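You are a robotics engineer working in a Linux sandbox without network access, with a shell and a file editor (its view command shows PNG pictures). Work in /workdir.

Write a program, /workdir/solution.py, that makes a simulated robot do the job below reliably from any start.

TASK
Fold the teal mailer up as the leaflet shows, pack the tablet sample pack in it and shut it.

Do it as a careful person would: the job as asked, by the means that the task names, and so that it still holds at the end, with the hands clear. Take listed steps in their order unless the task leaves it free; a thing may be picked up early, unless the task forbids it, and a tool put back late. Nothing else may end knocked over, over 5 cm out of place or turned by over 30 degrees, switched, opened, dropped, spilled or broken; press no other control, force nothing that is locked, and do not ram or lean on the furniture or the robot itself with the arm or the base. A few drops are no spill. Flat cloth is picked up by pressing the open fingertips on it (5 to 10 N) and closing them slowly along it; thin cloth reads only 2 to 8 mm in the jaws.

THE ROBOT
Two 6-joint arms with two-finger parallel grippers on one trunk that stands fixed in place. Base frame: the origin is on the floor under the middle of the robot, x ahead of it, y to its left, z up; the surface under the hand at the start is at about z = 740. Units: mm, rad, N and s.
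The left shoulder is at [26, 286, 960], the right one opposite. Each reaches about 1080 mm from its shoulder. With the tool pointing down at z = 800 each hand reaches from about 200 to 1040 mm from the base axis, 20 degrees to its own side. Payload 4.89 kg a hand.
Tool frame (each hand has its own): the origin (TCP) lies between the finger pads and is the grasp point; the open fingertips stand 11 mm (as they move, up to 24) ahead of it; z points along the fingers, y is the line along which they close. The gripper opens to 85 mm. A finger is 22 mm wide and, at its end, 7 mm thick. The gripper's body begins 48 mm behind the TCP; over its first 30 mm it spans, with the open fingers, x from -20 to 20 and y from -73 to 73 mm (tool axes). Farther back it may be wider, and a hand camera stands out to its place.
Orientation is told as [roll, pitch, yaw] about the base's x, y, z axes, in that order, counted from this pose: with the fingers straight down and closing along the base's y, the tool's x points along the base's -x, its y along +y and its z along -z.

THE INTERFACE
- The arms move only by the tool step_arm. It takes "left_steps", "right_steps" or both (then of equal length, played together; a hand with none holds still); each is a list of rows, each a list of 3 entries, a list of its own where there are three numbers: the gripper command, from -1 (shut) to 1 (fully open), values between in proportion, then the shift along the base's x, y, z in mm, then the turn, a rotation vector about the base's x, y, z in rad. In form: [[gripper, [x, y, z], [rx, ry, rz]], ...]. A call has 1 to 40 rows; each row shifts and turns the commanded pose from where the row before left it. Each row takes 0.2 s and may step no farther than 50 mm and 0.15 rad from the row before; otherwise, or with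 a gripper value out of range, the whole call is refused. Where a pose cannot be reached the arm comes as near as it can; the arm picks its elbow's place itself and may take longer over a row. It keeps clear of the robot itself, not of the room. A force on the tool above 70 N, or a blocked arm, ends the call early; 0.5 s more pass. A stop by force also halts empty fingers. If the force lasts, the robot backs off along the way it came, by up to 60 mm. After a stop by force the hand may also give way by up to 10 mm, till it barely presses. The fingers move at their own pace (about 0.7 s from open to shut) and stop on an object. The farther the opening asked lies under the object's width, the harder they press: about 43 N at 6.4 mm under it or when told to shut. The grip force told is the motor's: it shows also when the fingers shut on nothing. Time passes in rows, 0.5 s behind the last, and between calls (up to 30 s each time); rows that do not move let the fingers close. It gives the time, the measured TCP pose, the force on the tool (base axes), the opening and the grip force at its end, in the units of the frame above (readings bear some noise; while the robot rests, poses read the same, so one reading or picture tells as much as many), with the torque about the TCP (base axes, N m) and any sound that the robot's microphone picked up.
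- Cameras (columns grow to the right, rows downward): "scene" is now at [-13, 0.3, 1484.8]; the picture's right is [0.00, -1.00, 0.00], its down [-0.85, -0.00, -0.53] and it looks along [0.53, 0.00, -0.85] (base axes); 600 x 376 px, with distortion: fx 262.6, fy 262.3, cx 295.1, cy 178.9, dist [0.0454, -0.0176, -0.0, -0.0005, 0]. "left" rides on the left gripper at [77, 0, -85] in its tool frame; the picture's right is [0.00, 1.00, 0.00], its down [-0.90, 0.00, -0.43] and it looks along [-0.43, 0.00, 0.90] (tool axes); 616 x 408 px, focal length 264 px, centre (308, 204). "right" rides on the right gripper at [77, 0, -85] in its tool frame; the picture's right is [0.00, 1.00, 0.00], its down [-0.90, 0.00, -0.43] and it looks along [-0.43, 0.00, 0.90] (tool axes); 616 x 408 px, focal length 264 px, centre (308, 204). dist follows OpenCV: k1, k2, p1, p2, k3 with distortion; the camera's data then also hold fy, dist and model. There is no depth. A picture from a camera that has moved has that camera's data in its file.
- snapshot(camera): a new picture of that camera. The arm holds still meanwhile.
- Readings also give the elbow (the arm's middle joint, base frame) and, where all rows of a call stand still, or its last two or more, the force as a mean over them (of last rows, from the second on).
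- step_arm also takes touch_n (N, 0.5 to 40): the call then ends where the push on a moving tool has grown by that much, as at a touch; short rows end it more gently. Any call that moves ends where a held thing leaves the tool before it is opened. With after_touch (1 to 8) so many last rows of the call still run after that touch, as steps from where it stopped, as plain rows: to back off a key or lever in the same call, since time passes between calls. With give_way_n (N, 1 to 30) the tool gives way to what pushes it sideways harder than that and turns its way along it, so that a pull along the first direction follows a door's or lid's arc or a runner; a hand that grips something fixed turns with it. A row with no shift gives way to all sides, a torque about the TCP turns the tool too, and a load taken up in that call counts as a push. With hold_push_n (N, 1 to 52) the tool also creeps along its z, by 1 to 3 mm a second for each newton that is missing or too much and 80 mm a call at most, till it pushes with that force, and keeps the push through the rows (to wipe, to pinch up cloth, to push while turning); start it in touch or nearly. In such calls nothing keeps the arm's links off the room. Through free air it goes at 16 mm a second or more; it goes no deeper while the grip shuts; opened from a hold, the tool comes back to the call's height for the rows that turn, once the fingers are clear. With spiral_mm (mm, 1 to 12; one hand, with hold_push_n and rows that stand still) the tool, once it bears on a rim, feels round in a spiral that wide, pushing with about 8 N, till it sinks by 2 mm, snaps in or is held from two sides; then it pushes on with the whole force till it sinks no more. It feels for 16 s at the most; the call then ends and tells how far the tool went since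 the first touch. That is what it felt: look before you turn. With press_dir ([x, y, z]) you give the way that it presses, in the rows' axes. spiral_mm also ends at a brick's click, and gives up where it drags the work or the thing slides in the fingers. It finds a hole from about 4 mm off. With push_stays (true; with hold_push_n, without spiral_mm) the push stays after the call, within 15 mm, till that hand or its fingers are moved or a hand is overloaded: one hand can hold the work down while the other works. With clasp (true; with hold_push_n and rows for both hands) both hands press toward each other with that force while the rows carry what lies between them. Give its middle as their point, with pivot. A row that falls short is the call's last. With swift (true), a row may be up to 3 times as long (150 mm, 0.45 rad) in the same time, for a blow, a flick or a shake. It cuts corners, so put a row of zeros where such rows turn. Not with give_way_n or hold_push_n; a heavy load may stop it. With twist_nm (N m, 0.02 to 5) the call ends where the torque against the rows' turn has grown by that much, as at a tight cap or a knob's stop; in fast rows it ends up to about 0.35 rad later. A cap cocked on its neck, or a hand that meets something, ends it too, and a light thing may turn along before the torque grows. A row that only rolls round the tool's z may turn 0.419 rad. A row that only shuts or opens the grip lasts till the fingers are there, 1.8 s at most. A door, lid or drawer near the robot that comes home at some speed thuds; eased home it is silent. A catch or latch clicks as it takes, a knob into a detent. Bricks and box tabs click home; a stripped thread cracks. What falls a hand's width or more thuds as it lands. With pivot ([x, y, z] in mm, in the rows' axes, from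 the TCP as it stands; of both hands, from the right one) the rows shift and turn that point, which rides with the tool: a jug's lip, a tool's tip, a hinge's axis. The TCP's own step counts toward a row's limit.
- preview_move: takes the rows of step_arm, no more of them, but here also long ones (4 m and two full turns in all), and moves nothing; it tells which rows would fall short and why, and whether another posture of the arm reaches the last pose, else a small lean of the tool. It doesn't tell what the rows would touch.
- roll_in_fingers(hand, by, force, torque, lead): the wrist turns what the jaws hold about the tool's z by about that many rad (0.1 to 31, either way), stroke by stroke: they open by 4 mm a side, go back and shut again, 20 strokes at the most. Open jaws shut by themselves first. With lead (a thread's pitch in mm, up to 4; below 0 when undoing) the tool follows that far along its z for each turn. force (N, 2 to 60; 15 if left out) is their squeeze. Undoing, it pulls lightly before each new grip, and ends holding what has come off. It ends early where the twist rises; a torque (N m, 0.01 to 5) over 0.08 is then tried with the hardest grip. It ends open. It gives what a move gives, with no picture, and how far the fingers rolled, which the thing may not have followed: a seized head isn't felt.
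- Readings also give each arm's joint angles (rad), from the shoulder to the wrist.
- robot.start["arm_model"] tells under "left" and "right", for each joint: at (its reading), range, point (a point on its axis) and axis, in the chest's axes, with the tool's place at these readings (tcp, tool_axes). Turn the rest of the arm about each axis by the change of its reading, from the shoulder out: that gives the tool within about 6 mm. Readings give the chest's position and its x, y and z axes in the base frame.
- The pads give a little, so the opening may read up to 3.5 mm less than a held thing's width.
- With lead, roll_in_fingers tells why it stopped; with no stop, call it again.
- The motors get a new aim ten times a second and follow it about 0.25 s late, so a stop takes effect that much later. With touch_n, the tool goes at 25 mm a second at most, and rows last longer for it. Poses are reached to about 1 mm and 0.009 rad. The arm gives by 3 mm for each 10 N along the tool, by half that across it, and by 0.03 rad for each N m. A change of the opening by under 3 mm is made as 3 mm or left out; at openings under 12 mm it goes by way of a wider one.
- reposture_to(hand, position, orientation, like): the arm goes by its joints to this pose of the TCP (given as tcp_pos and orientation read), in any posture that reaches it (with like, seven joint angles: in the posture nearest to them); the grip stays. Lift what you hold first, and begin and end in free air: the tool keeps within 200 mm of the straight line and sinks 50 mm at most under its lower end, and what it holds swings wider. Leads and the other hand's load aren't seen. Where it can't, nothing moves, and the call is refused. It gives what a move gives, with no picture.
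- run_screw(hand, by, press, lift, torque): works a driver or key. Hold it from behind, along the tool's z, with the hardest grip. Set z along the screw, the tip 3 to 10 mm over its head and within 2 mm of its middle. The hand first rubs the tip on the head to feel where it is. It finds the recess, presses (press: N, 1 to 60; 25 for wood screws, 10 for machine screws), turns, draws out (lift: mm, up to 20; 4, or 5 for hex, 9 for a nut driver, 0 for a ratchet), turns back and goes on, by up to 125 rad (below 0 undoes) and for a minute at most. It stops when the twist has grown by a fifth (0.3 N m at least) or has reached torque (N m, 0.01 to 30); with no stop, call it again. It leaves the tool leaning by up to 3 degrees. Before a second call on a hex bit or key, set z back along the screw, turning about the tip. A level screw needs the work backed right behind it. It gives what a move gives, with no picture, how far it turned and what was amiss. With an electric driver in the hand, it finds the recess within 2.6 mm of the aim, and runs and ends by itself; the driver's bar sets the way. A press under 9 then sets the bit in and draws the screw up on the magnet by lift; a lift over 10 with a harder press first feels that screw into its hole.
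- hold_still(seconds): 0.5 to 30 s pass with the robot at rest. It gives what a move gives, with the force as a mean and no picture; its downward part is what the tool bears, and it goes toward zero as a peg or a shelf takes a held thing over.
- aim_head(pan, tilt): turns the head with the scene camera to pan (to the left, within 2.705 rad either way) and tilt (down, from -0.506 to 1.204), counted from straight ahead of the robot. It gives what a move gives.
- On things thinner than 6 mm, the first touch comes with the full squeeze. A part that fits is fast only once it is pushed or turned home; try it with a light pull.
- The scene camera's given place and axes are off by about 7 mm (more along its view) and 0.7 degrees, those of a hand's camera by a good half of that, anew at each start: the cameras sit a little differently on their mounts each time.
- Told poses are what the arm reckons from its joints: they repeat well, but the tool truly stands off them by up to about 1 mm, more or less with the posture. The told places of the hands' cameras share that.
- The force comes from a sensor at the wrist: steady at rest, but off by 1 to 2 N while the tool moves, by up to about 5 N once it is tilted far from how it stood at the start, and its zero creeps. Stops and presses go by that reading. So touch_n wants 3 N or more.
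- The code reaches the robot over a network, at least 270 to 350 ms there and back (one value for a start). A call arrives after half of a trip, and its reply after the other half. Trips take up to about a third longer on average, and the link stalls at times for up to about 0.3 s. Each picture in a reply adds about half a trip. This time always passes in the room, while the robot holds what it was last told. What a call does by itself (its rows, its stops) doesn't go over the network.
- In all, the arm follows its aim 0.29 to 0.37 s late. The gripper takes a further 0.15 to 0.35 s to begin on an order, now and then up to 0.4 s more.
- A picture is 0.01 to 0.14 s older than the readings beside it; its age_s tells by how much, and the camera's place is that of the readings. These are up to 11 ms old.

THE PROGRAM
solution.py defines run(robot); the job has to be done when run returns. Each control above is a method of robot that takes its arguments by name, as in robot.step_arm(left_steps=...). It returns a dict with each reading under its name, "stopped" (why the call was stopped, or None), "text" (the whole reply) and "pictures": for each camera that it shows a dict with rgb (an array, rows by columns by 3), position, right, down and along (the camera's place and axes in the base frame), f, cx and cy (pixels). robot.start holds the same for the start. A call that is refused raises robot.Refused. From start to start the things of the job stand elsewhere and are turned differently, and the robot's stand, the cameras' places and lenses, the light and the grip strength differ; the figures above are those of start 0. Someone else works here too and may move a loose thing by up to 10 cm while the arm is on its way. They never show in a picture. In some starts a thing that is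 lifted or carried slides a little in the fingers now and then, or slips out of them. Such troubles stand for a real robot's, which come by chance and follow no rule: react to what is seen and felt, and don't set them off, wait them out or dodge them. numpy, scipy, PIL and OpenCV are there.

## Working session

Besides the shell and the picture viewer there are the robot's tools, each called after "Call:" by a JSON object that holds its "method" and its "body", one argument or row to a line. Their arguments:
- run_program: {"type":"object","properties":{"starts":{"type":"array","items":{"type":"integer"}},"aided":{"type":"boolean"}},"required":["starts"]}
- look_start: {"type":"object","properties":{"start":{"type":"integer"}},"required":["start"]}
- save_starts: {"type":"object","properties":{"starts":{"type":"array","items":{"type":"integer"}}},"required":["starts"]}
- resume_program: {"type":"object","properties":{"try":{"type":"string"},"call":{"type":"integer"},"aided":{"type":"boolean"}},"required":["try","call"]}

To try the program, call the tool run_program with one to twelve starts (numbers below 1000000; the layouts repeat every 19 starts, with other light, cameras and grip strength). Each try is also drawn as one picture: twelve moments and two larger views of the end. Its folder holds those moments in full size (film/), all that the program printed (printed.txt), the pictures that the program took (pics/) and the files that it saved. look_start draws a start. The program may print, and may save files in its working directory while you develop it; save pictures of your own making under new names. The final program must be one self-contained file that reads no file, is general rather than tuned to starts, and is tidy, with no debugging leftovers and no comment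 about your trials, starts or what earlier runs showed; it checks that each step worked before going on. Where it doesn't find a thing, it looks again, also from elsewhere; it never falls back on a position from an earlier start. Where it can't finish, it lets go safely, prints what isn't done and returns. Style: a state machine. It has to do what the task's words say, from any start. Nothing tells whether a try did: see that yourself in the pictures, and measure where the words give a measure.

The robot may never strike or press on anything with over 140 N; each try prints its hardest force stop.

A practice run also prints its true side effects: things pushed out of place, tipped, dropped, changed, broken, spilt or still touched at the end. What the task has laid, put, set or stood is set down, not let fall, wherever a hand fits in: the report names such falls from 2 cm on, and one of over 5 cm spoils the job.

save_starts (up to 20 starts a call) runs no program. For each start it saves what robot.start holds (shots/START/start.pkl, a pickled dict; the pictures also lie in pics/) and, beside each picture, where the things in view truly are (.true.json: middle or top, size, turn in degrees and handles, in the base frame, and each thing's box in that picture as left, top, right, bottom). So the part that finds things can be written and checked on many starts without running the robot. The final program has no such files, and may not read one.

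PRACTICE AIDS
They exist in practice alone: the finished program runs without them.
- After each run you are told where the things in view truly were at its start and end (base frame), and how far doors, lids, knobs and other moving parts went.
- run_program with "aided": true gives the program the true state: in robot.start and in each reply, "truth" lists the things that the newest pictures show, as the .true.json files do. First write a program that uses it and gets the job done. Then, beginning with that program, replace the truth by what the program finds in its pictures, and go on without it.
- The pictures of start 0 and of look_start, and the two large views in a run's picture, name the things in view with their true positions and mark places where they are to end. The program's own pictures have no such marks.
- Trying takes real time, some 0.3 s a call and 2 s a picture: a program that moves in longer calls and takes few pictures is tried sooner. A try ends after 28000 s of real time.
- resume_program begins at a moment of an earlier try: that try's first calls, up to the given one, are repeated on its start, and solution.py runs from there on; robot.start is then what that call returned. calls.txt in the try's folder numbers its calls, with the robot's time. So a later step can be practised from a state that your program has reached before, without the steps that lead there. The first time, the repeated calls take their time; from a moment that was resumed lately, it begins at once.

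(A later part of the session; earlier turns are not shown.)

```bash
cd /workdir && cat runs/020*/log.txt | cut -c1-250
```

```text
152.5 tilted    l[-1, -1, -1] e1 w0 r[1, 0, 0] e1 w3 [2, 0, 12] 0 6 B=73 F=90 Lbe=78 Lfe=84 Rbe=78 Rfe=82 Row=5
154.7 under     l[-2, -1, -1] e1 w0 r[2, -2, 26] e9 w3 [2, 0, 2] 0 0 B=73 F=90 Lbe=78 Lfe=84 Liw=5 Low=10 Lwt=5 Rbe=77 Rfe=82
158.8 outer up  l[-2, 1, 1] e1 w0 r[3, -2, 24] e9 w3 [0, 0, 1] 0 0 B=73 F=90 Lbe=95 Lfe=90 Liw=13 Low=90 Lwt=42 Rbe=77 Rfe=82
162.8 rolled    l[12, -2, 11] e7 w25 r[1, -2, 27] e8 w3 [0, 0, 1] 0 0 B=74 F=90 Lbe=89 Lfe=90 Liw=114 Low=90 Lwt=38 Rbe=77 Rfe=82
164.8 pinched   l[17, -1, 10] e8 w24 r[-5, 0, 22] e8 w3 [0, 1, 1] 0 0 B=75 F=90 Lbe=89 Lfe=90 Liw=114 Low=90 Lwt=39 Rbe=77 Rfe=82
167.4 seated    l[1, -6, 30] e14 w16 r[-3, -1, 22] e8 w3 [0, 1, 1] 0 0 B=77 F=90 Lbe=90 Lfe=90 Liw=118 Low=90 Lwt=49 Rbe=77 Rfe=82
170.8 side      l[0, 0, 0] e1 w30 r[-4, -1, 22] e8 w3 [0, 1, 2] 0 0 B=78 F=90 Lbe=81 Lfe=87 Liw=74 Low=62 Lwt=31 Rbe=77 Rfe=82
187.6 tilted    l[0, 0, -1] e1 w3 r[2, 0, 2] e1 w0 [0, 0, 11] 0 6 B=76 F=89 Lbe=78 Lfe=86 Liw=68 Low=50 Lwt=29 Rbe=77 Rfe=82
189.7 under     l[-5, -3, 19] e9 w3 r[3, 1, 1] e1 w0 [1, 1, 2] 0 0 B=76 F=90 Lbe=78 Lfe=86 Liw=68 Low=50 Lwt=29 Rbe=77 Rfe=82 Riw=5 Row=10 Rwt=6
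193.9 outer up  l[-3, -2, 23] e9 w3 r[4, 0, 3] e1 w0 [1, 1, 2] 0 0 B=76 F=90 Lbe=78 Lfe=86 Liw=68 Low=50 Lwt=29 Rbe=94 Rfe=90 Riw=13 Row=90 Rwt=42
198.8 rolled    l[-2, -1, 19] e9 w3 r[-1, -6, 20] e7 w21 [1, 1, 1] 0 0 B=76 F=89 Lbe=78 Lfe=86 Liw=68 Low=50 Lwt=29 Rbe=89 Rfe=90 Riw=113 Row=90 Rwt=42
200.8 pinched   l[-1, -1, 19] e8 w3 r[-6, -4, 16] e6 w20 [1, 1, 1] 0 0 B=77 F=89 Lbe=78 Lfe=86 Liw=68 Low=50 Lwt=29 Rbe=89 Rfe=90 Riw=116 Row=90 Rwt=44
203.5 seated    l[-2, -1, 18] e8 w3 r[4, -1, 22] e8 w12 [1, 1, 1] 0 0 B=79 F=89 Lbe=78 Lfe=86 Liw=68 Low=50 Lwt=29 Rbe=90 Rfe=90 Riw=123 Row=90 Rwt=52
206.7 side      l[-2, -1, 19] e8 w3 r[1, 0, 0] e1 w30 [1, 1, 2] 0 0 B=79 F=90 Lbe=78 Lfe=86 Liw=68 Low=48 Lwt=29 Rbe=81 Rfe=87 Riw=73 Row=59 Rwt=32
214.2 end       l[0, 0, -1] e0 w0 r[1, 1, 1] e1 w0 [1, 0, 1] 0 0 B=79 F=90 Lbe=78 Lfe=84 Liw=68 Low=48 Lwt=29 Rbe=78 Rfe=82 Riw=70 Row=51 Rwt=31
```

```bash
cd /workdir && cat parts/motion.py && cat parts/aid.py
```

```text
import re
from collections import namedtuple

import cv2
import numpy as np
from scipy.spatial.transform import Rotation

HANDS = ("left", "right")
X, Y, Z = np.eye(3)
TOOL_DOWN = np.diag([-1.0, 1.0, -1.0])
OPEN = 85.0
STIFFNESS = 2.3            # N for each mm that a hand is told to go into a surface
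FAST, STEADY, SLOW, CREEP = 50.0, 20.0, 8.0, 3.0   # mm a row


class Trouble(Exception):
    """A step did not go as planned."""


def sin(degrees):
    return np.sin(np.radians(degrees))


def cos(degrees):
    return np.cos(np.radians(degrees))


def vec(*values):
    return np.array(values, float)


def unit(v):
    return np.asarray(v, float) / np.linalg.norm(v)


def turn(axis, degrees):
    return cv2.Rodrigues(np.radians(degrees) * np.asarray(axis, float))[0]


def wrap(degrees):
    return (degrees + 180.0) % 360.0 - 180.0


def steps(first, last, most):
    """Evenly spaced values from first to last, no farther apart than most."""
    return np.linspace(first, last, int(np.ceil(abs(last - first) / most)) + 1)


def leaning(toward, degrees):
    """The direction of a tool that points down with its wrist leaning toward a side."""
    return -sin(degrees) * unit(toward) - cos(degrees) * Z


def fingertip_reach(opening):
    """How far the fingertips stand ahead of the TCP."""
    return np.sqrt(57.5 ** 2 - (opening / 2 - 5.7) ** 2) - 33.6


Pose = namedtuple("Pose", "tcp axes opening pace")


class Frame:
    """An upright frame on the table; poses of the hands are given in it."""

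    def __init__(self, origin, yaw):
        self.origin, self.yaw, self.axes = np.array(origin, float), wrap(yaw), turn(Z, yaw)

    def point(self, local):
        return self.origin + np.asarray(local, float) @ self.axes.T

    def local(self, point):
        return (np.asarray(point, float) - self.origin) @ self.axes

    def tips(self, point, along, camera, opening=0.0, pace=FAST, finger=None, against=None):
        """The pose with the middle between the fingertips at point.

        finger: the pad's end of the finger on that side is at point instead.
        against: the shut fingertips touch a surface with this normal at point.
        """
        z = unit(along)
        x = unit(camera - z * np.dot(camera, z))
        y = np.cross(z, x)
        tip = np.array(point, float)
        if finger is not None:
            tip -= y * np.sign(y @ finger) * opening / 2
        if against is not None:
            tip += against * (11 * abs(x @ against) + (7 + opening / 2) * abs(y @ against))
        tcp = self.point(tip - z * fingertip_reach(opening))
        return Pose(tcp, self.axes @ np.column_stack([x, y, z]), opening, pace)


def shifted(pose, by, pace=None, opening=None):
    return Pose(pose.tcp + by, pose.axes, pose.opening if opening is None else opening, pace or pose.pace)


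class Arms:
    """Turns lists of poses into rows of step_arm and keeps the commanded poses."""

    FREE_YAW = {"left": -30.0, "right": 30.0}   # the middle of each wrist's range

    def __init__(self, robot):
        self.robot, self.reading, self.pose = robot, robot.start, {}
        for hand in HANDS:
            self.pose[hand] = self.measured(hand)

    def measured(self, hand):
        axes = Rotation.from_euler("xyz", self.reading[hand + "_orientation"]).as_matrix() @ TOOL_DOWN
        return Pose(np.array(self.reading[hand + "_tcp_pos"], float), axes, min(OPEN, self.width(hand)), FAST)

    def width(self, hand):
        return self.reading[hand + "_gripper_width"]

    def force(self, hand):
        return np.array(self.reading[hand + "_contact_force"], float)

    def lean_and_yaw(self, hand, axes):
        """Splits an orientation into a lean from straight down and a yaw within the wrist's range."""
        axis = np.cross(-Z, axes[:, 2])
        lean = axis / max(np.linalg.norm(axis), 1e-9) * np.arccos(np.clip(-axes[2, 2], -1, 1))
        flat = cv2.Rodrigues(-lean)[0] @ axes @ TOOL_DOWN
        middle = self.FREE_YAW[hand]
        return np.append(lean, np.radians(middle + wrap(np.degrees(np.arctan2(flat[1, 0], flat[0, 0])) - middle)))

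    def refine(self, hand, way):
        """One pose for each row of the way."""
        poses, last = [], self.pose[hand]
        for pose in way:
            a, b = self.lean_and_yaw(hand, last.axes), self.lean_and_yaw(hand, pose.axes)
            count = max(1, np.linalg.norm(pose.tcp - last.tcp) / (pose.pace * 0.999), np.linalg.norm(b - a) / 0.149)
            for share in np.linspace(0, 1, int(np.ceil(count)) + 1)[1:]:
                angles = a + share * (b - a)
                axes = cv2.Rodrigues(angles[:3])[0] @ turn(Z, np.degrees(angles[3])) @ TOOL_DOWN
                poses.append(pose._replace(tcp=last.tcp + share * (pose.tcp - last.tcp), axes=axes))
            last = pose
        return poses

    def rows(self, hand, poses):
        rows = []
        for pose in poses:
            last, self.pose[hand] = self.pose[hand], pose
            rows.append([float(2 * pose.opening / OPEN - 1), (pose.tcp - last.tcp).tolist(),
                         Rotation.from_matrix(pose.axes @ last.axes.T).as_rotvec().tolist()])
        return rows

    def move(self, ways, holding=None):
        """Plays the ways, {hand: poses}, together. holding names a hand that must keep its load."""
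        left = {hand: self.refine(hand, ways.get(hand) or [self.pose[hand]]) for hand in HANDS}
        moving = list(ways)
        while any(left.values()):
            count = min(40, max(map(len, left.values())))
            poses = {hand: (own + (own[-1:] or [self.pose[hand]]) * count)[:count] for hand, own in left.items()}
            self.reading = self.robot.step_arm(**{hand + "_steps": self.rows(hand, poses[hand]) for hand in moving})
            stop = self.reading["stopped"]
            if not stop:
                left = {hand: own[count:] for hand, own in left.items()}
                continue
            row = re.search(r"row (\d+)", stop)
            done = int(row.group(1)) - 1 if row else count - 1
            for hand in HANDS:
                self.pose[hand] = self.measured(hand)._replace(opening=poses[hand][done].opening)
            if "left the tool" not in stop or holding and holding + " hand" in stop:
                raise Trouble(stop)
            left = {hand: self.refine(hand, left[hand][done:] or poses[hand][-1:]) for hand in HANDS}
            moving = HANDS

    def wait(self, seconds):
        self.reading = self.robot.hold_still(seconds=seconds)
from folds import *
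import pickle
SH={'front wall':'F','back wall':'B','lid':'lid','tuck flap':'tuck'}
def short(n): return SH.get(n) or n[0].upper()+''.join(w[0] for w in n.split()[1:])
def note(*a):
    with open('log.txt','a') as f: print(*a,file=f)
class Aided(Folds):
    def __init__(s,robot): super().__init__(Arms(robot)); s.robot=robot; s.seen={}; s.states={}; s.look()
    def truth(s):
        for t in s.arms.reading.get('truth',[]): s.seen[t['name']]=t
        return s.seen
    def look(s):
        t=s.truth()['teal mailer']; s.box=Frame([*t['centre'][:2],740],t['yaw'])
    def angle(s,n): return s.truth().get('teal mailer '+n,{}).get('now',np.nan)
    def snap(s,cam,name=None):
        r=s.robot.snapshot(camera=cam); s.arms.reading['truth']=r['truth']; s.truth()
        if name: pickle.dump(r,open(name+'.pkl','wb'))
    def log(s,tag):
        s.states[s.arms.reading['t']]=((s.box.origin,s.box.yaw),{h:tuple(p) for h,p in s.arms.pose.items()},s.seen); pickle.dump(s.states,open('states.pkl','wb'))
        a=s.arms; T=s.truth(); t=T['teal mailer']
        note('%5.1f %-9s'%(a.reading['t'],tag),*['%s%s e%.0f w%.0f'%(h[0],np.round(a.force(h)@s.box.axes).astype(int).tolist(),np.linalg.norm(a.pose[h].tcp-a.reading[h+'_tcp_pos']),a.width(h)) for h in HANDS],np.round(s.box.local(t['centre'])).astype(int).tolist(),round(wrap(t['yaw']-s.box.yaw)),t['tilt'],' '.join('%s=%.0f'%(short(k[12:]),v['now']) for k,v in sorted(T.items()) if abs(v.get('now',0))>1.5),*(['SOUND',a.reading['text'].split('sound')[1][:80]] if 'sound' in a.reading['text'] else []))
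    def restore(s,states):
        t=s.robot.start['t']; k=min(states,key=lambda a:abs(a-t)); b,p=states[k][:2]; s.box=Frame(*b); s.arms.pose={h:Pose(np.array(q[0]),np.array(q[1]),*q[2:]) for h,q in p.items()}; note('restored',k,t)
```

```bash
cd /workdir && cat parts/folds.py
```

```text
from motion import *

CARD = 2.8
HALF = CARD / 2
SIDE = {"left": -1, "right": 1}


def other(hand):
    return HANDS[hand == "left"]


class Flap:
    """A chain of panels that turns up from the table, in the mailer's frame."""

    def __init__(self, hinge, outward, *lengths):
        self.hinge, self.outward, self.lengths = vec(*hinge, HALF), vec(*outward), lengths

    def along(self, angle):
        return cos(angle) * self.outward + sin(angle) * Z

    def outer_normal(self, angle):
        return sin(angle) * self.outward - cos(angle) * Z

    def edge(self, *bends):
        """The free edge, on the outer face, with the creases bent by these angles."""
        angles = np.cumsum(bends)
        end = self.hinge + sum(length * self.along(a) for length, a in zip(self.lengths, angles))
        return end + HALF * self.outer_normal(angles[-1])


def between(keys, most):
    """Rows of numbers from key to key, so that none changes by more than most."""
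    keys = np.array(keys, float)
    rows = [keys[0]]
    for a, b in zip(keys, keys[1:]):
        rows += list(np.linspace(a, b, int(np.ceil(np.abs(b - a).max() / most)) + 1)[1:])
    return rows


class Folds:
    """The motions that fold the mailer; self.box is its frame."""

    def __init__(self, arms):
        self.arms, self.box = arms, None

    def log(self, tag):
        pass

    def over(self, hand, pose, height):
        """The way to a pose: up to this height over the table, across, and down."""
        level = self.box.origin[2] + height + 24
        now = self.arms.pose[hand]
        way = [shifted(now, Z * (level - now.tcp[2]), FAST)] if now.tcp[2] < level - 1 else []
        return way + [shifted(pose, Z * max(0.0, level - pose.tcp[2]), FAST), shifted(pose, 0, FAST)]

    def press(self, hand, spot, along, camera, force, height, opening=0.0):
        """The way to hold the blank down at a spot."""
        pose = self.box.tips(vec(*spot, CARD), along, camera, opening, against=Z)
        near = shifted(pose, 7 * Z)
        return self.over(hand, near, height) + [near, shifted(pose, -Z * force / STIFFNESS, CREEP + 1)]

    def lift_off(self, hand, height=40):
        return [shifted(self.arms.pose[hand], Z * height, STEADY)]

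    def edge_pad(self, flap, camera, point, pace):
        return self.box.tips(point, leaning(flap.outward, 6), camera, 40, pace, finger=flap.outward)

    def beside_edge(self, flap, camera):
        return self.edge_pad(flap, camera, flap.edge(0) + 7 * flap.outward + 7 * Z, FAST)

    def crease(self, hand, flap, camera, angle, push):
        """Bends a flat flap up by the friction of a pad on its edge, so that it stays off the table."""
        def pad(a, beyond, pace):
            point = flap.hinge - (HALF + 0.5 * (a == 0)) * Z + (flap.lengths[0] + beyond) * flap.along(a)
            return self.edge_pad(flap, camera, point, pace)

        way = [pad(0, 7, CREEP)] * 3 + [pad(0, -0.6 * push, CREEP)] * 2
        for a in steps(0, angle, 330 / flap.lengths[0])[1:]:
            way.append(pad(a, -push * min(1, 0.6 + 1.2 * a / angle), SLOW))
        self.arms.move({hand: way})
        self.log('creased')
        self.arms.move({hand: [shifted(pad(angle, 0, SLOW), self.box.axes @ flap.outward * 16), pad(angle / 2, 30, STEADY)]})

    def pusher(self, flap, camera, bends, overlap, lean, opening=0.0, pace=STEADY):
        """The pose whose inner finger bears the bent flap from outside, overlap from its edge."""
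        slope = max(sum(bends), 90 - lean)
        corner = flap.edge(*bends) - overlap * flap.along(slope)
        tip = corner + 7 * flap.outer_normal(90 - lean)
        return self.box.tips(tip, leaning(flap.outward, lean), camera, opening, pace, finger=-flap.outward)

    def under_edge(self, flap, camera, bends, lean):
        """The way of the shut fingers to just under the raised edge of a flap."""
        edge = flap.edge(*bends) * vec(1, 1, 0) + 1.5 * Z
        def low(beyond, height, pace):
            return self.box.tips(edge + beyond * flap.outward + height * Z, leaning(flap.outward, lean), camera, 0, pace, against=Z)
        return [low(16, 16, STEADY), low(14, 0, SLOW), low(14, 0, SLOW)]

    def raise_front_wall(self, hand, camera):
        holder = other(hand)
        wall = Flap((28, -56.5), -Y, 55)
        self.arms.move({hand: self.over(hand, self.beside_edge(wall, camera), 80),
                        holder: self.press(holder, (22, 12), leaning(Y, 35), Y, 30, 80)})
        self.crease(hand, wall, camera, 48, 6.5)
        self.log('let go')
        way = self.under_edge(wall, camera, [16], 15)
        keys = [(16, 8, 15), (30, 13, 15), (90, 12, 15), (145, 9, 15)]
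        way += [self.pusher(wall, camera, [a], overlap, lean, pace=12) for a, overlap, lean in between(keys, 12)]
        self.arms.move({hand: way})
        self.arms.wait(5)
        self.log('over')
        way = [self.pusher(wall, camera, [a], 10, 15) for a in (125, 105, 85, 65)]
        self.arms.move({hand: way + [shifted(way[-1], 50 * Z, FAST)]})
        self.arms.move({holder: self.lift_off(holder)})
        self.log('front up')

    def aside(self, hand, height=150):
        """The pose in which a hand waits on its own side of the mailer."""
        out = SIDE[hand] * X
        return self.box.tips(200 * out - 20 * Y + height * Z, leaning(out, 25), -Y)

    def make_room(self, hand, height=100):
        return self.over(hand, self.aside(hand), height)

    def hold_base(self, hand, across, lean, force=28):
        out = SIDE[hand] * X
        return self.press(hand, (SIDE[hand] * across, -2), leaning(out - 0.6 * Y, lean), out - Y, force, 75)

    def wall_grip(self, hand, opening=0.0, height=26.0, pace=FAST, box=None, camera=None):
        """The pose of a hand on the front wall, on its own side of the notch."""
        out = SIDE[hand] * X
        return (box or self.box).tips(36 * out - 56.5 * Y + height * Z, -Z, out if camera is None else camera, opening, pace)

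    def take_front_wall(self, hand, camera=None):
        """The way to grip the front wall from above."""
        def at(forward, opening, height, pace):
            return shifted(self.wall_grip(hand, opening, height, pace, camera=camera), self.box.axes @ Y * -forward)

        return self.over(hand, at(6, 50, 70, FAST), 90) + [at(4, 50, 26, STEADY)] + [at(0, 0, 26, SLOW)] * 5

    def leave_front_wall(self, hand):
        pose = self.arms.pose[hand]
        rest = shifted(pose, Z * (self.wall_grip(hand).tcp[2] - pose.tcp[2]), SLOW)
        return [rest] + [shifted(rest, 0, opening=36)] * 3 + [shifted(rest, 62 * Z, STEADY, 36)]

    def pin(self, hand, force=16):
        """The pose in which the hand on the front wall presses the mailer on the table."""
        return shifted(self.wall_grip(hand), -Z * force / STIFFNESS, CREEP)

    def tilt(self, hand, pivot, angle):
        """The way in which the hand on the front wall tips the far side up about a line pivot from the middle."""
        grip, middle = self.wall_grip(hand, pace=SLOW), self.box.point(SIDE[hand] * pivot * X)
        turns = [turn(self.box.axes @ Y, SIDE[hand] * a) for a in steps(0, angle, 3)]
        return [grip._replace(tcp=middle + t @ (grip.tcp - middle), axes=t @ grip.axes) for t in turns]

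    def carry(self, hand, camera, frames):
        """Slides the mailer through these frames by its front wall."""
        self.arms.move({hand: self.take_front_wall(hand, camera)})
        self.log('gripped')
        self.arms.move({hand: [self.wall_grip(hand, 0, 27, 30, box, camera) for box in frames]})
        self.box = frames[-1]
        self.log('carried')

    def get_under(self, hand, under, pivot, angle):
        """The hand on the front wall tips the mailer up for the other one to reach under it; gives its way back."""
        beside = shifted(under, self.box.axes @ (35 * SIDE[hand] * X + 5 * Z), STEADY)
        tilt = self.tilt(other(hand), pivot, angle)
        self.arms.move({other(hand): tilt, hand: self.over(hand, shifted(beside, 25 * Z), 80) + [beside, shifted(under, 0, SLOW)]})
        self.log('tilted')
        return tilt[::-1]

    def raise_back_wall(self):
        hand, holder, camera = "right", "left", X
        side = Flap((77, 56.5), Y, 55, 134)
        chain = Flap((0, 56.5), Y, 55, 109.5, 47)
        wall = Flap((-20, 56.5), Y, 55)

        def bearing(back, lid, beside=0.0):
            """The lower finger of the open hand lies under the tuck flap's side edge."""
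            slope, twist = back + lid, 0.5 * (back + lid)
            up, lengthwise = -side.outer_normal(twist), side.along(twist)
            along = -sin(57) * X - cos(57) * up
            edge = side.edge(back, lid) + 11 * sin(slope - twist) * side.outer_normal(slope)
            return self.box.tips(edge + 20 * along + beside * X, along, -lengthwise, 60, 30, finger=-up)

        def along(keys):
            return [self.pusher(chain, camera, k[:3], *k[3:], pace=35) for k in between(keys, 10)]

        way = self.get_under(hand, bearing(3.2, 4.4), 126, 9) + self.leave_front_wall(holder)
        self.arms.move({holder: way})
        self.arms.move({holder: self.hold_base(holder, 5, 30, 32)})
        self.log('under')
        self.arms.move({hand: [bearing(*k) for k in between([(3.2, 4.4), (17, 13), (76, 11)], 8)]})
        self.log('raised')
        way = [bearing(*k) for k in between([(76, 11), (28, 0)], 12)] + [bearing(28, 0, 70), shifted(bearing(28, 0, 90), self.box.axes @ vec(0, 20, 50))]
        self.arms.move({hand: way})
        behind = self.pusher(chain, camera, [26, 0, 0], 5, 25)
        self.arms.move({hand: [shifted(behind, self.box.axes @ vec(110, 18, 20), FAST), shifted(behind, self.box.axes @ vec(0, 12, 0), FAST)],
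                        holder: self.lift_off(holder, 30) + self.press(holder, (-180, 0), leaning(-X, 12), -X, 32, 70, 70)[1:]})
        self.log('hold')
        way = along([(26, 0, 0, 10, 25), (45, 4, 1, 20, 25), (76, 11, 3, 22, 25), (102, 11, 3, 22, 25)])
        behind = self.pusher(wall, camera, [102], 7, 28)
        way += [shifted(behind, self.box.axes @ vec(0, -10, 50)), behind]
        way += [self.pusher(wall, camera, [a], 7, lean, pace=12) for a, lean in between([(106, 28), (145, 12)], 8)]
        self.arms.move({hand: way})
        self.arms.wait(5)
        self.log('over')
        way = [self.pusher(wall, camera, [a], 7, lean) for a, lean in between([(145, 12), (105, 28), (95, 45)], 10)]
        way.append(shifted(way[-1], self.box.axes @ vec(0, 70, 30), FAST))
        self.arms.move({hand: way})
        self.log('back up')
        self.arms.move({hand: [shifted(way[-1], self.box.axes @ vec(230, 70, 60), FAST), self.aside(hand)],
                        holder: self.make_room(holder)})

    def ear_way(self, hand, end):
        """The way that swings an ear in; end is 1 for the back one and -1 for the front one."""
        out = SIDE[hand] * X

        def at(angle, gap=0.0, height=0.0, pace=14):
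            normal = sin(angle) * out + cos(angle) * end * Y
            radius = np.interp(angle, [0, 60, 150], [42, 40, 34])
            point = 90 * out + 56.5 * end * Y + radius * (cos(angle) * out - sin(angle) * end * Y) + (13 + height) * Z
            point += normal * (HALF + gap + 11 * abs(cos(angle)) + 5 * sin(angle))
            return self.box.tips(point, leaning(out, 48), -Y, 0, pace)

        start = at(0, 14, pace=FAST)
        clear = shifted(start, self.box.axes @ (45 * out + 60 * Z))
        there = [clear, start] + [at(a) for a in steps(0, 152, 14)] + [at(152)] * 6
        back = [at(a, pace=25) for a in (130, 108, 86)] + [at(80, 45, 15, FAST)]
        return there, back

    def hand_over(self, holder):
        """The holder takes the front wall, which the other hand leaves."""
        if self.arms.pose[other(holder)].opening == 0 and self.box.local(self.arms.pose[other(holder)].tcp)[2] < 60:
            self.arms.move({other(holder): self.leave_front_wall(other(holder)) + [self.aside(other(holder))]})
        self.arms.move({holder: self.take_front_wall(holder) + [self.pin(holder)]})

    def fold_ears(self, hand):
        for end in (1, -1):
            there, back = self.ear_way(hand, end)
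            self.arms.move({hand: there})
            self.log('ear')
            self.arms.move({hand: back})
        self.arms.move({hand: [self.aside(hand)]})
        self.log('ears')

    def span(self, first, second, camera, pace=STEADY):
        """The pose with a fingertip at each of two points, the tool square to them and to camera."""
        line = second - first
        along = unit(np.cross(camera, line))
        along *= -np.sign(along[2])
        return self.box.tips((first + second) / 2, along, camera, np.linalg.norm(line), pace)

    def roll_side(self, hand):
        holder, out, camera = other(hand), SIDE[hand] * X, -Y
        chain = Flap((93 * SIDE[hand], 0), out, 55, 7, 51.5)
        self.arms.move({holder: self.get_under(hand, self.pusher(chain, camera, (9.5, 2, 2), 18, 50), 100, 6) + [self.pin(holder, 20)]})
        self.log('under')
        keys = [(9.5, 2, 2, 18, 50), (18, 8, 7, 18, 50), (50, 8, 7, 16, 50), (90, 8, 7, 16, 40), (92, 40, 12, 16, 35)]
        self.arms.move({hand: [self.pusher(chain, camera, k[:3], *k[3:], pace=18) for k in between(keys, 9)]})
        self.log('outer up')

        def at(angle, back, height):
            hinge = 93 * out + (55 + HALF) * Z + 7 * chain.along(90 + min(angle, 90))
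            tip = hinge + 35 * chain.along(90 + angle) + HALF * chain.outer_normal(90 + angle)
            return self.span(tip, (93 + HALF + back) * out + height * Z, camera, 12)

        keys = [(58, 16, 62), (75, 8, 44), (92, 0, 28), (135, 0, 24), (170, 0, 22)]
        way = [at(*k) for k in between(keys, 10)]
        self.arms.move({hand: way})
        self.log('rolled')
        pinch = self.box.tips(89.5 * out + 22 * Z, -Z, camera, 9, SLOW)
        self.arms.move({hand: [pinch] * 5})
        self.log('pinched')
        pinch = shifted(pinch, -12 * Z, CREEP)
        self.arms.move({hand: [pinch]})
        self.log('seated')
        self.arms.move({hand: [shifted(pinch, 0, opening=30)] * 3 + [shifted(pinch, 60 * Z, STEADY, 30)]})
        self.log('side')
        self.arms.move({hand: self.make_room(hand)})

    def hold_wall(self, hand, force=22):
        """The way to hold the tray down by the top of a finished side."""
        out = SIDE[hand] * X
        pose = self.box.tips(97 * out - 18 * Y + 56.4 * Z, leaning(out, 22), out)
        near = shifted(pose, 8 * Z)
        push = self.box.axes @ leaning(out, 8) * force / STIFFNESS
        return self.over(hand, near, 90) + [near, shifted(pose, push, CREEP + 1)]

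    def pack_grip(self, pack, camera, opening, height=0.0, pace=FAST):
        return pack.tips((0, 0, 14 + height), -Z, camera, opening, pace)

    def pick_pack(self, hand, pack, camera):
        way = self.over(hand, self.pack_grip(pack, camera, 80, 30), 110) + [self.pack_grip(pack, camera, 80, 0, SLOW)]
        self.arms.move({hand: way + [self.pack_grip(pack, camera, 40)] * 4 + [self.pack_grip(pack, camera, 40, 100, STEADY)]})
        self.log('picked')

    def put_pack_in(self, hand):
        out = SIDE[hand] * X

        def at(back, height, opening, pace):
            return self.box.tips((0, back, CARD + 14 + height), leaning(-Y, 4), out, opening, pace)

        self.arms.move({other(hand): self.hold_wall(other(hand)), hand: [shifted(at(-50, 100, 40, 30), self.box.axes @ out * 150)]})
        self.arms.move({hand: [at(-50, 100, 40, 30), at(-35, 66, 40, STEADY), at(0, 60, 40, 12), at(1, 8, 40, 12), at(1, 1.5, 40, CREEP)]})
        self.log('down')
        self.arms.move({hand: [at(1, 1.5, 58, CREEP)] * 4 + [at(1, 20, 58, SLOW), at(-4, 45, 58, STEADY), at(-50, 75, 58, STEADY)]})
        self.log('packed')
        self.arms.move({hand: [self.aside(hand)]})

    def lid_axes(self, angle):
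        """The lid's hinge, and the directions up along the lid and out of its inner face."""
        return vec(0, 56.5, 55 + HALF), cos(angle) * Z - sin(angle) * Y, -sin(angle) * Z - cos(angle) * Y

    def fold_wing(self, hand, lid):
        out = SIDE[hand] * X
        hinge, up, front = self.lid_axes(lid)
        along, camera = -cos(35) * out - sin(35) * up, sin(35) * out - cos(35) * up

        def at(angle, opening, height=42, radius=33, gap=0.0, pace=12):
            point = hinge + 82 * out + height * up + radius * (cos(angle) * out + sin(angle) * front)
            point += (HALF + gap) * (sin(angle) * out - cos(angle) * front) + 11 * camera
            point -= front * np.interp(angle, [70, 100], [7, 0])
            return self.box.tips(point, along, camera, opening, pace, finger=front)

        start = at(0, 0, gap=22, pace=FAST)
        way = [shifted(start, self.box.axes @ (60 * out + 30 * Z)), start]
        way += [at(a, 0) for a in steps(0, 85, 13)] + [at(95, w, 50) for w in (12, 24, 36, 46, 46, 46)]
        self.arms.move({hand: way})
        self.log('wing 95')
        way = [at(a, w, 60, 31) for a, w in ((110, 42), (125, 36), (140, 27), (155, 17), (168, 9))]
        self.arms.move({hand: way + way[-1:] * 12})
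        self.log('wing over')
        way = [at(a, w, 60, 31) for a, w in ((155, 20), (135, 36), (115, 46))] + [at(90, 46, 60, 31, 30, STEADY)]
        self.arms.move({hand: way + [shifted(way[-1], self.box.axes @ (60 * out + 20 * Z), FAST)]})
        self.log('wing')

    def fold_tuck(self, hand, lid):
        camera = SIDE[hand] * X

        def at(lid, tuck, opening, depth=14, pace=STEADY):
            hinge, up, _ = self.lid_axes(lid)
            along = self.lid_axes(lid + tuck)[1]
            return self.box.tips(hinge + 109.5 * up + depth * along, -along, camera, opening, pace)

        above = at(lid, 0, 70, 70, FAST)
        self.arms.move({hand: self.over(hand, above, 240) + [at(lid, 0, 70)] + [at(lid, 0, 6)] * 4})
        self.log('forked')
        self.arms.move({hand: [at(*k, 6) for k in between([(lid, 0), (lid - 10, 50), (lid - 10, 104)], 8)]})
        self.log('tuck over')
        way = [at(*k, 6) for k in between([(lid - 10, 104), (lid, 52)], 8)]
        self.arms.move({hand: way + [at(lid, 52, 40)] * 3 + [at(lid, 52, 40, 70)]})
        self.log('tuck')

    def shut_lid(self, hand, lid):
        camera = SIDE[hand] * X

        def on_tuck(lid, tuck, radius=26):
            hinge, up, _ = self.lid_axes(lid)
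            _, along, inner = self.lid_axes(lid + tuck)
            return hinge + 109.5 * up + radius * along - HALF * inner

        def on_lid(lid):
            hinge, up, inner = self.lid_axes(lid)
            return hinge + 85 * up - HALF * inner

        def pushing(tuck, opening, pace=SLOW):
            return self.box.tips(on_tuck(lid + 4, tuck), leaning(Y, 28 - lid), camera, opening, pace, finger=-Y)

        def both(lid):
            return self.span(on_tuck(lid, 114), on_lid(lid), camera, 14)

        def on_top(lid, lean, height=0.0, pace=SLOW):
            return self.box.tips(on_lid(lid) + height * Z, leaning(-Y, lean), camera, both(70).opening + 3, pace, finger=Y)

        start = pushing(40, 50, FAST)
        way = [shifted(start, self.box.axes @ vec(0, -30, 70)), shifted(start, 30 * Z)]
        way += [pushing(a, 50) for a in steps(40, 114, 12)] + [both(lid + 8)] * 3
        self.arms.move({hand: way})
        self.log('cornered')
        self.arms.move({hand: [both(a) for a in steps(lid + 8, 71, 7)]})
        self.log('entered')
        self.arms.move({hand: [on_top(72, 30), on_top(73, 10), on_top(75, -8), on_top(84, -8), on_top(90, -8, -2, CREEP)]})
        self.log('down')
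        self.arms.wait(4)
        self.arms.move({hand: [on_top(90, -8, 15, CREEP), on_top(90, -8, 80, STEADY)]})
        self.log('shut')
```

```bash
cd /workdir && cat tmp/e3.py tmp/e4.py; cat runs/020_start0/log.txt | head -120; ls runs/020_start0 runs/020_start0/*/ | head -60
```

```text
def path(a,b,n=None):
    ca,cb=a.point((0,45,0)),b.point((0,45,0)); d=wrap(b.yaw-a.yaw)
    n=int(max(abs(d)/6,np.linalg.norm(cb-ca)/25,1))+1
    return [Frame(ca+(cb-ca)*t-turn(Z,a.yaw+d*t)@vec(0,45,0),a.yaw+d*t) for t in np.linspace(0,1,n+1)[1:]]
def run(robot):
    j=Aided(robot); a=j.arms; T=j.truth()['tablet sample pack']
    pack=Frame([*T['centre'][:2],740],T['yaw'])
    try:
        j.pick_pack('left',pack,X)
        park=Frame([660,150,740],180)
        a.move({'left':[j.pack_grip(park,X,40,100,30),j.pack_grip(park,X,40,8,STEADY),j.pack_grip(park,X,40,0,CREEP)]+[j.pack_grip(park,X,75)]*3+[j.pack_grip(park,X,75,150)]})
        j.snap('scene'); j.look()
        j.raise_front_wall('right',X); j.look()
        a.move({'right':j.make_room('right')})
        j.carry('left',-X,path(j.box,Frame([430,-130,740],-90))); j.look()
        j.raise_back_wall(); j.snap('scene'); j.look()
        j.hand_over('left'); j.look(); j.fold_ears('right'); j.hand_over('right'); j.look(); j.fold_ears('left')
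        j.snap('left','ears_left'); j.log('ears')
        j.roll_side('left'); j.hand_over('left'); j.snap('right'); j.look(); j.roll_side('right')
        a.move({'left':j.leave_front_wall('left')+[j.aside('left')]})
        j.snap('scene','sides_scene'); j.snap('left','sides_left'); j.snap('right','sides_right'); j.log('end')
    except Trouble as e: note('TROUBLE',e); j.log('trouble')
def run(robot):
    j=Aided(robot); a=j.arms; j.box=Frame([432,-123.5,740],-90)
    a.pose['right']=shifted(a.pose['right'],-6.5*Z,opening=0.0); a.pose['left']=shifted(a.pose['left'],0,opening=0.0)
    try:
        j.roll_side('left'); j.hand_over('left'); j.snap('right'); j.look(); j.roll_side('right')
        a.move({'left':j.leave_front_wall('left')+[j.aside('left')]})
        j.snap('scene','sides_scene'); j.snap('left','sides_left'); j.snap('right','sides_right'); j.log('end')
    except Trouble as e: note('TROUBLE',e); j.log('trouble')
152.5 tilted    l[-1, -1, -1] e1 w0 r[1, 0, 0] e1 w3 [2, 0, 12] 0 6 B=73 F=90 Lbe=78 Lfe=84 Rbe=78 Rfe=82 Row=5
154.7 under     l[-2, -1, -1] e1 w0 r[2, -2, 26] e9 w3 [2, 0, 2] 0 0 B=73 F=90 Lbe=78 Lfe=84 Liw=5 Low=10 Lwt=5 Rbe=77 Rfe=82
158.8 outer up  l[-2, 1, 1] e1 w0 r[3, -2, 24] e9 w3 [0, 0, 1] 0 0 B=73 F=90 Lbe=95 Lfe=90 Liw=13 Low=90 Lwt=42 Rbe=77 Rfe=82
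162.8 rolled    l[12, -2, 11] e7 w25 r[1, -2, 27] e8 w3 [0, 0, 1] 0 0 B=74 F=90 Lbe=89 Lfe=90 Liw=114 Low=90 Lwt=38 Rbe=77 Rfe=82
164.8 pinched   l[17, -1, 10] e8 w24 r[-5, 0, 22] e8 w3 [0, 1, 1] 0 0 B=75 F=90 Lbe=89 Lfe=90 Liw=114 Low=90 Lwt=39 Rbe=77 Rfe=82
167.4 seated    l[1, -6, 30] e14 w16 r[-3, -1, 22] e8 w3 [0, 1, 1] 0 0 B=77 F=90 Lbe=90 Lfe=90 Liw=118 Low=90 Lwt=49 Rbe=77 Rfe=82
170.8 side      l[0, 0, 0] e1 w30 r[-4, -1, 22] e8 w3 [0, 1, 2] 0 0 B=78 F=90 Lbe=81 Lfe=87 Liw=74 Low=62 Lwt=31 Rbe=77 Rfe=82
187.6 tilted    l[0, 0, -1] e1 w3 r[2, 0, 2] e1 w0 [0, 0, 11] 0 6 B=76 F=89 Lbe=78 Lfe=86 Liw=68 Low=50 Lwt=29 Rbe=77 Rfe=82
189.7 under     l[-5, -3, 19] e9 w3 r[3, 1, 1] e1 w0 [1, 1, 2] 0 0 B=76 F=90 Lbe=78 Lfe=86 Liw=68 Low=50 Lwt=29 Rbe=77 Rfe=82 Riw=5 Row=10 Rwt=6
193.9 outer up  l[-3, -2, 23] e9 w3 r[4, 0, 3] e1 w0 [1, 1, 2] 0 0 B=76 F=90 Lbe=78 Lfe=86 Liw=68 Low=50 Lwt=29 Rbe=94 Rfe=90 Riw=13 Row=90 Rwt=42
198.8 rolled    l[-2, -1, 19] e9 w3 r[-1, -6, 20] e7 w21 [1, 1, 1] 0 0 B=76 F=89 Lbe=78 Lfe=86 Liw=68 Low=50 Lwt=29 Rbe=89 Rfe=90 Riw=113 Row=90 Rwt=42
200.8 pinched   l[-1, -1, 19] e8 w3 r[-6, -4, 16] e6 w20 [1, 1, 1] 0 0 B=77 F=89 Lbe=78 Lfe=86 Liw=68 Low=50 Lwt=29 Rbe=89 Rfe=90 Riw=116 Row=90 Rwt=44
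203.5 seated    l[-2, -1, 18] e8 w3 r[4, -1, 22] e8 w12 [1, 1, 1] 0 0 B=79 F=89 Lbe=78 Lfe=86 Liw=68 Low=50 Lwt=29 Rbe=90 Rfe=90 Riw=123 Row=90 Rwt=52
206.7 side      l[-2, -1, 19] e8 w3 r[1, 0, 0] e1 w30 [1, 1, 2] 0 0 B=79 F=90 Lbe=78 Lfe=86 Liw=68 Low=48 Lwt=29 Rbe=81 Rfe=87 Riw=73 Row=59 Rwt=32
214.2 end       l[0, 0, -1] e0 w0 r[1, 1, 1] e1 w0 [1, 0, 1] 0 0 B=79 F=90 Lbe=78 Lfe=84 Liw=68 Low=48 Lwt=29 Rbe=78 Rfe=82 Riw=70 Row=51 Rwt=31
runs/020_start0:
calls.txt
film
film.png
log.txt
pics
printed.txt
sides_left.pkl
sides_right.pkl
sides_scene.pkl
solution.py
states.pkl

runs/020_start0/film/:
00_0s.png
01_19s.png
02_36s.png
03_56s.png
04_72s.png
05_89s.png
06_104s.png
07_126s.png
08_145s.png
09_178s.png
10_199s.png
11_216s.png

runs/020_start0/pics/:
073_right.json
073_right.png
086_scene.json
086_scene.png
087_left.json
087_left.png
088_right.json
088_right.png
```

View /workdir/runs/020_start0/pics/086_scene.png

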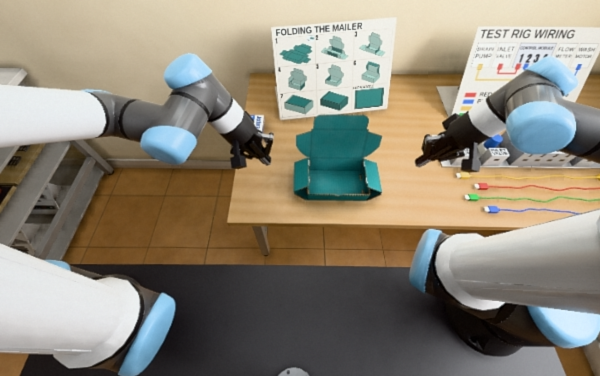

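View /workdir/runs/020_start0/pics/087_left.png

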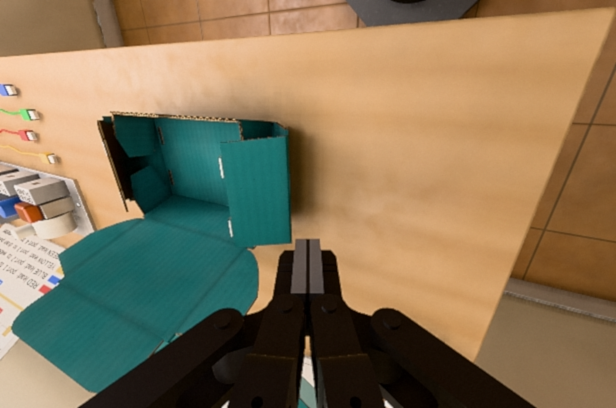

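```bash
cd /workdir && cat runs/019_start0/log.txt; cat runs/019_start0/calls.txt | head -60; cat runs/020_start0/printed.txt | tail -30
```

```text
  5.2 picked    l[0, 1, -1] e1 w52 r[0, 0, 0] e0 w85 [0, 0, 1] 0 0 
 23.1 creased   l[-5, 0, 31] e14 w0 r[2, -15, 7] e4 w42 [1, 2, 1] 0 0 F=42
 25.1 let go    l[-5, -1, 31] e14 w0 r[0, 0, 0] e1 w40 [1, 2, 1] 0 0 F=17
 35.6 over      l[-5, 1, 30] e14 w0 r[1, -6, 4] e2 w0 [1, 3, 1] 0 0 F=138 Lfe=-8 Rfe=-8
 39.3 front up  l[0, -1, -1] e1 w0 r[0, 0, 0] e2 w0 [1, 3, 2] 0 0 F=80
 49.6 gripped   l[1, 0, 0] e2 w3 r[1, -1, 1] e1 w0 [-1, 1, 2] 0 0 F=90
 51.8 carried   l[0, 0, -1] e1 w3 r[1, 0, 1] e1 w0 [-1, 1, 2] 0 0 F=90
 55.5 tilted    l[1, 0, 2] e2 w3 r[1, 0, 2] e1 w60 [-3, 1, 21] 0 8 F=90 Lbe=2 Liw=2 Low=3 Lwt=4
 63.7 under     l[-4, -4, 28] e13 w0 r[2, 1, 1] e1 w60 [-6, 1, 1] 0 0 B=4 F=80 Liw=2 lid=3
 67.3 raised    l[-3, -3, 28] e13 w0 r[4, 2, 1] e1 w61 [-6, 1, 1] 0 0 B=76 F=80 Liw=2 lid=11
 77.4 hold      l[-2, -3, 34] e13 w73 r[1, 0, 0] e1 w0 [-6, 1, 2] 0 0 B=32 F=80
 89.3 over      l[-2, -3, 33] e13 w73 r[2, 5, 4] e4 w0 [-6, 0, 2] 0 0 B=139 F=80 Lbe=-7 Rbe=-7
 92.1 back up   l[-2, -3, 33] e13 w73 r[1, 0, 1] e1 w0 [-6, 0, 2] 0 0 B=79 F=80
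109.6 ear       l[-2, -2, 14] e7 w3 r[2, 0, 2] e0 w0 [0, 1, 1] 0 0 B=74 F=90 Rbe=144
117.3 ear       l[0, -1, 11] e6 w3 r[2, 1, 1] e1 w0 [0, 1, 2] 0 0 B=74 F=90 Rbe=78 Rfe=152
121.0 ears      l[0, 0, 11] e6 w3 r[1, 0, 0] e1 w0 [0, 1, 2] 0 0 B=74 F=90 Rbe=78 Rfe=82
137.7 ear       l[-1, -2, -1] e1 w0 r[1, -4, 21] e7 w3 [0, 0, 1] 0 0 B=74 F=90 Lbe=144 Rbe=78 Rfe=82
145.5 ear       l[-1, 1, -1] e1 w0 r[3, -2, 18] e7 w3 [0, 1, 2] 0 0 B=74 F=90 Lbe=78 Lfe=154 Rbe=78 Rfe=82
149.2 ears      l[0, 0, -1] e1 w0 r[4, -2, 18] e7 w3 [0, 1, 2] 0 0 B=74 F=90 Lbe=78 Lfe=84 Rbe=78 Rfe=82
1 5.2 s step_arm
2 10.8 s step_arm
3 11.1 s snapshot
4 18.6 s step_arm
5 23.1 s step_arm
6 25.1 s step_arm
7 29.8 s step_arm
8 35.6 s hold_still
9 37.8 s step_arm
10 39.3 s step_arm
11 44.0 s step_arm
12 49.6 s step_arm
13 51.8 s step_arm
14 55.5 s step_arm
15 59.5 s step_arm
16 63.7 s step_arm
17 67.3 s step_arm
18 71.9 s step_arm
19 77.4 s step_arm
20 83.5 s step_arm
21 89.3 s hold_still
22 92.1 s step_arm
23 93.7 s step_arm
24 97.9 s step_arm
25 98.2 s snapshot
26 103.9 s step_arm
27 109.6 s step_arm
28 111.6 s step_arm
29 117.3 s step_arm
30 119.3 s step_arm
31 121.0 s step_arm
32 126.4 s step_arm
33 131.9 s step_arm
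34 137.7 s step_arm
35 139.7 s step_arm
36 145.5 s step_arm
37 147.4 s step_arm
38 149.2 s step_arm
39 149.4 s snapshot
```

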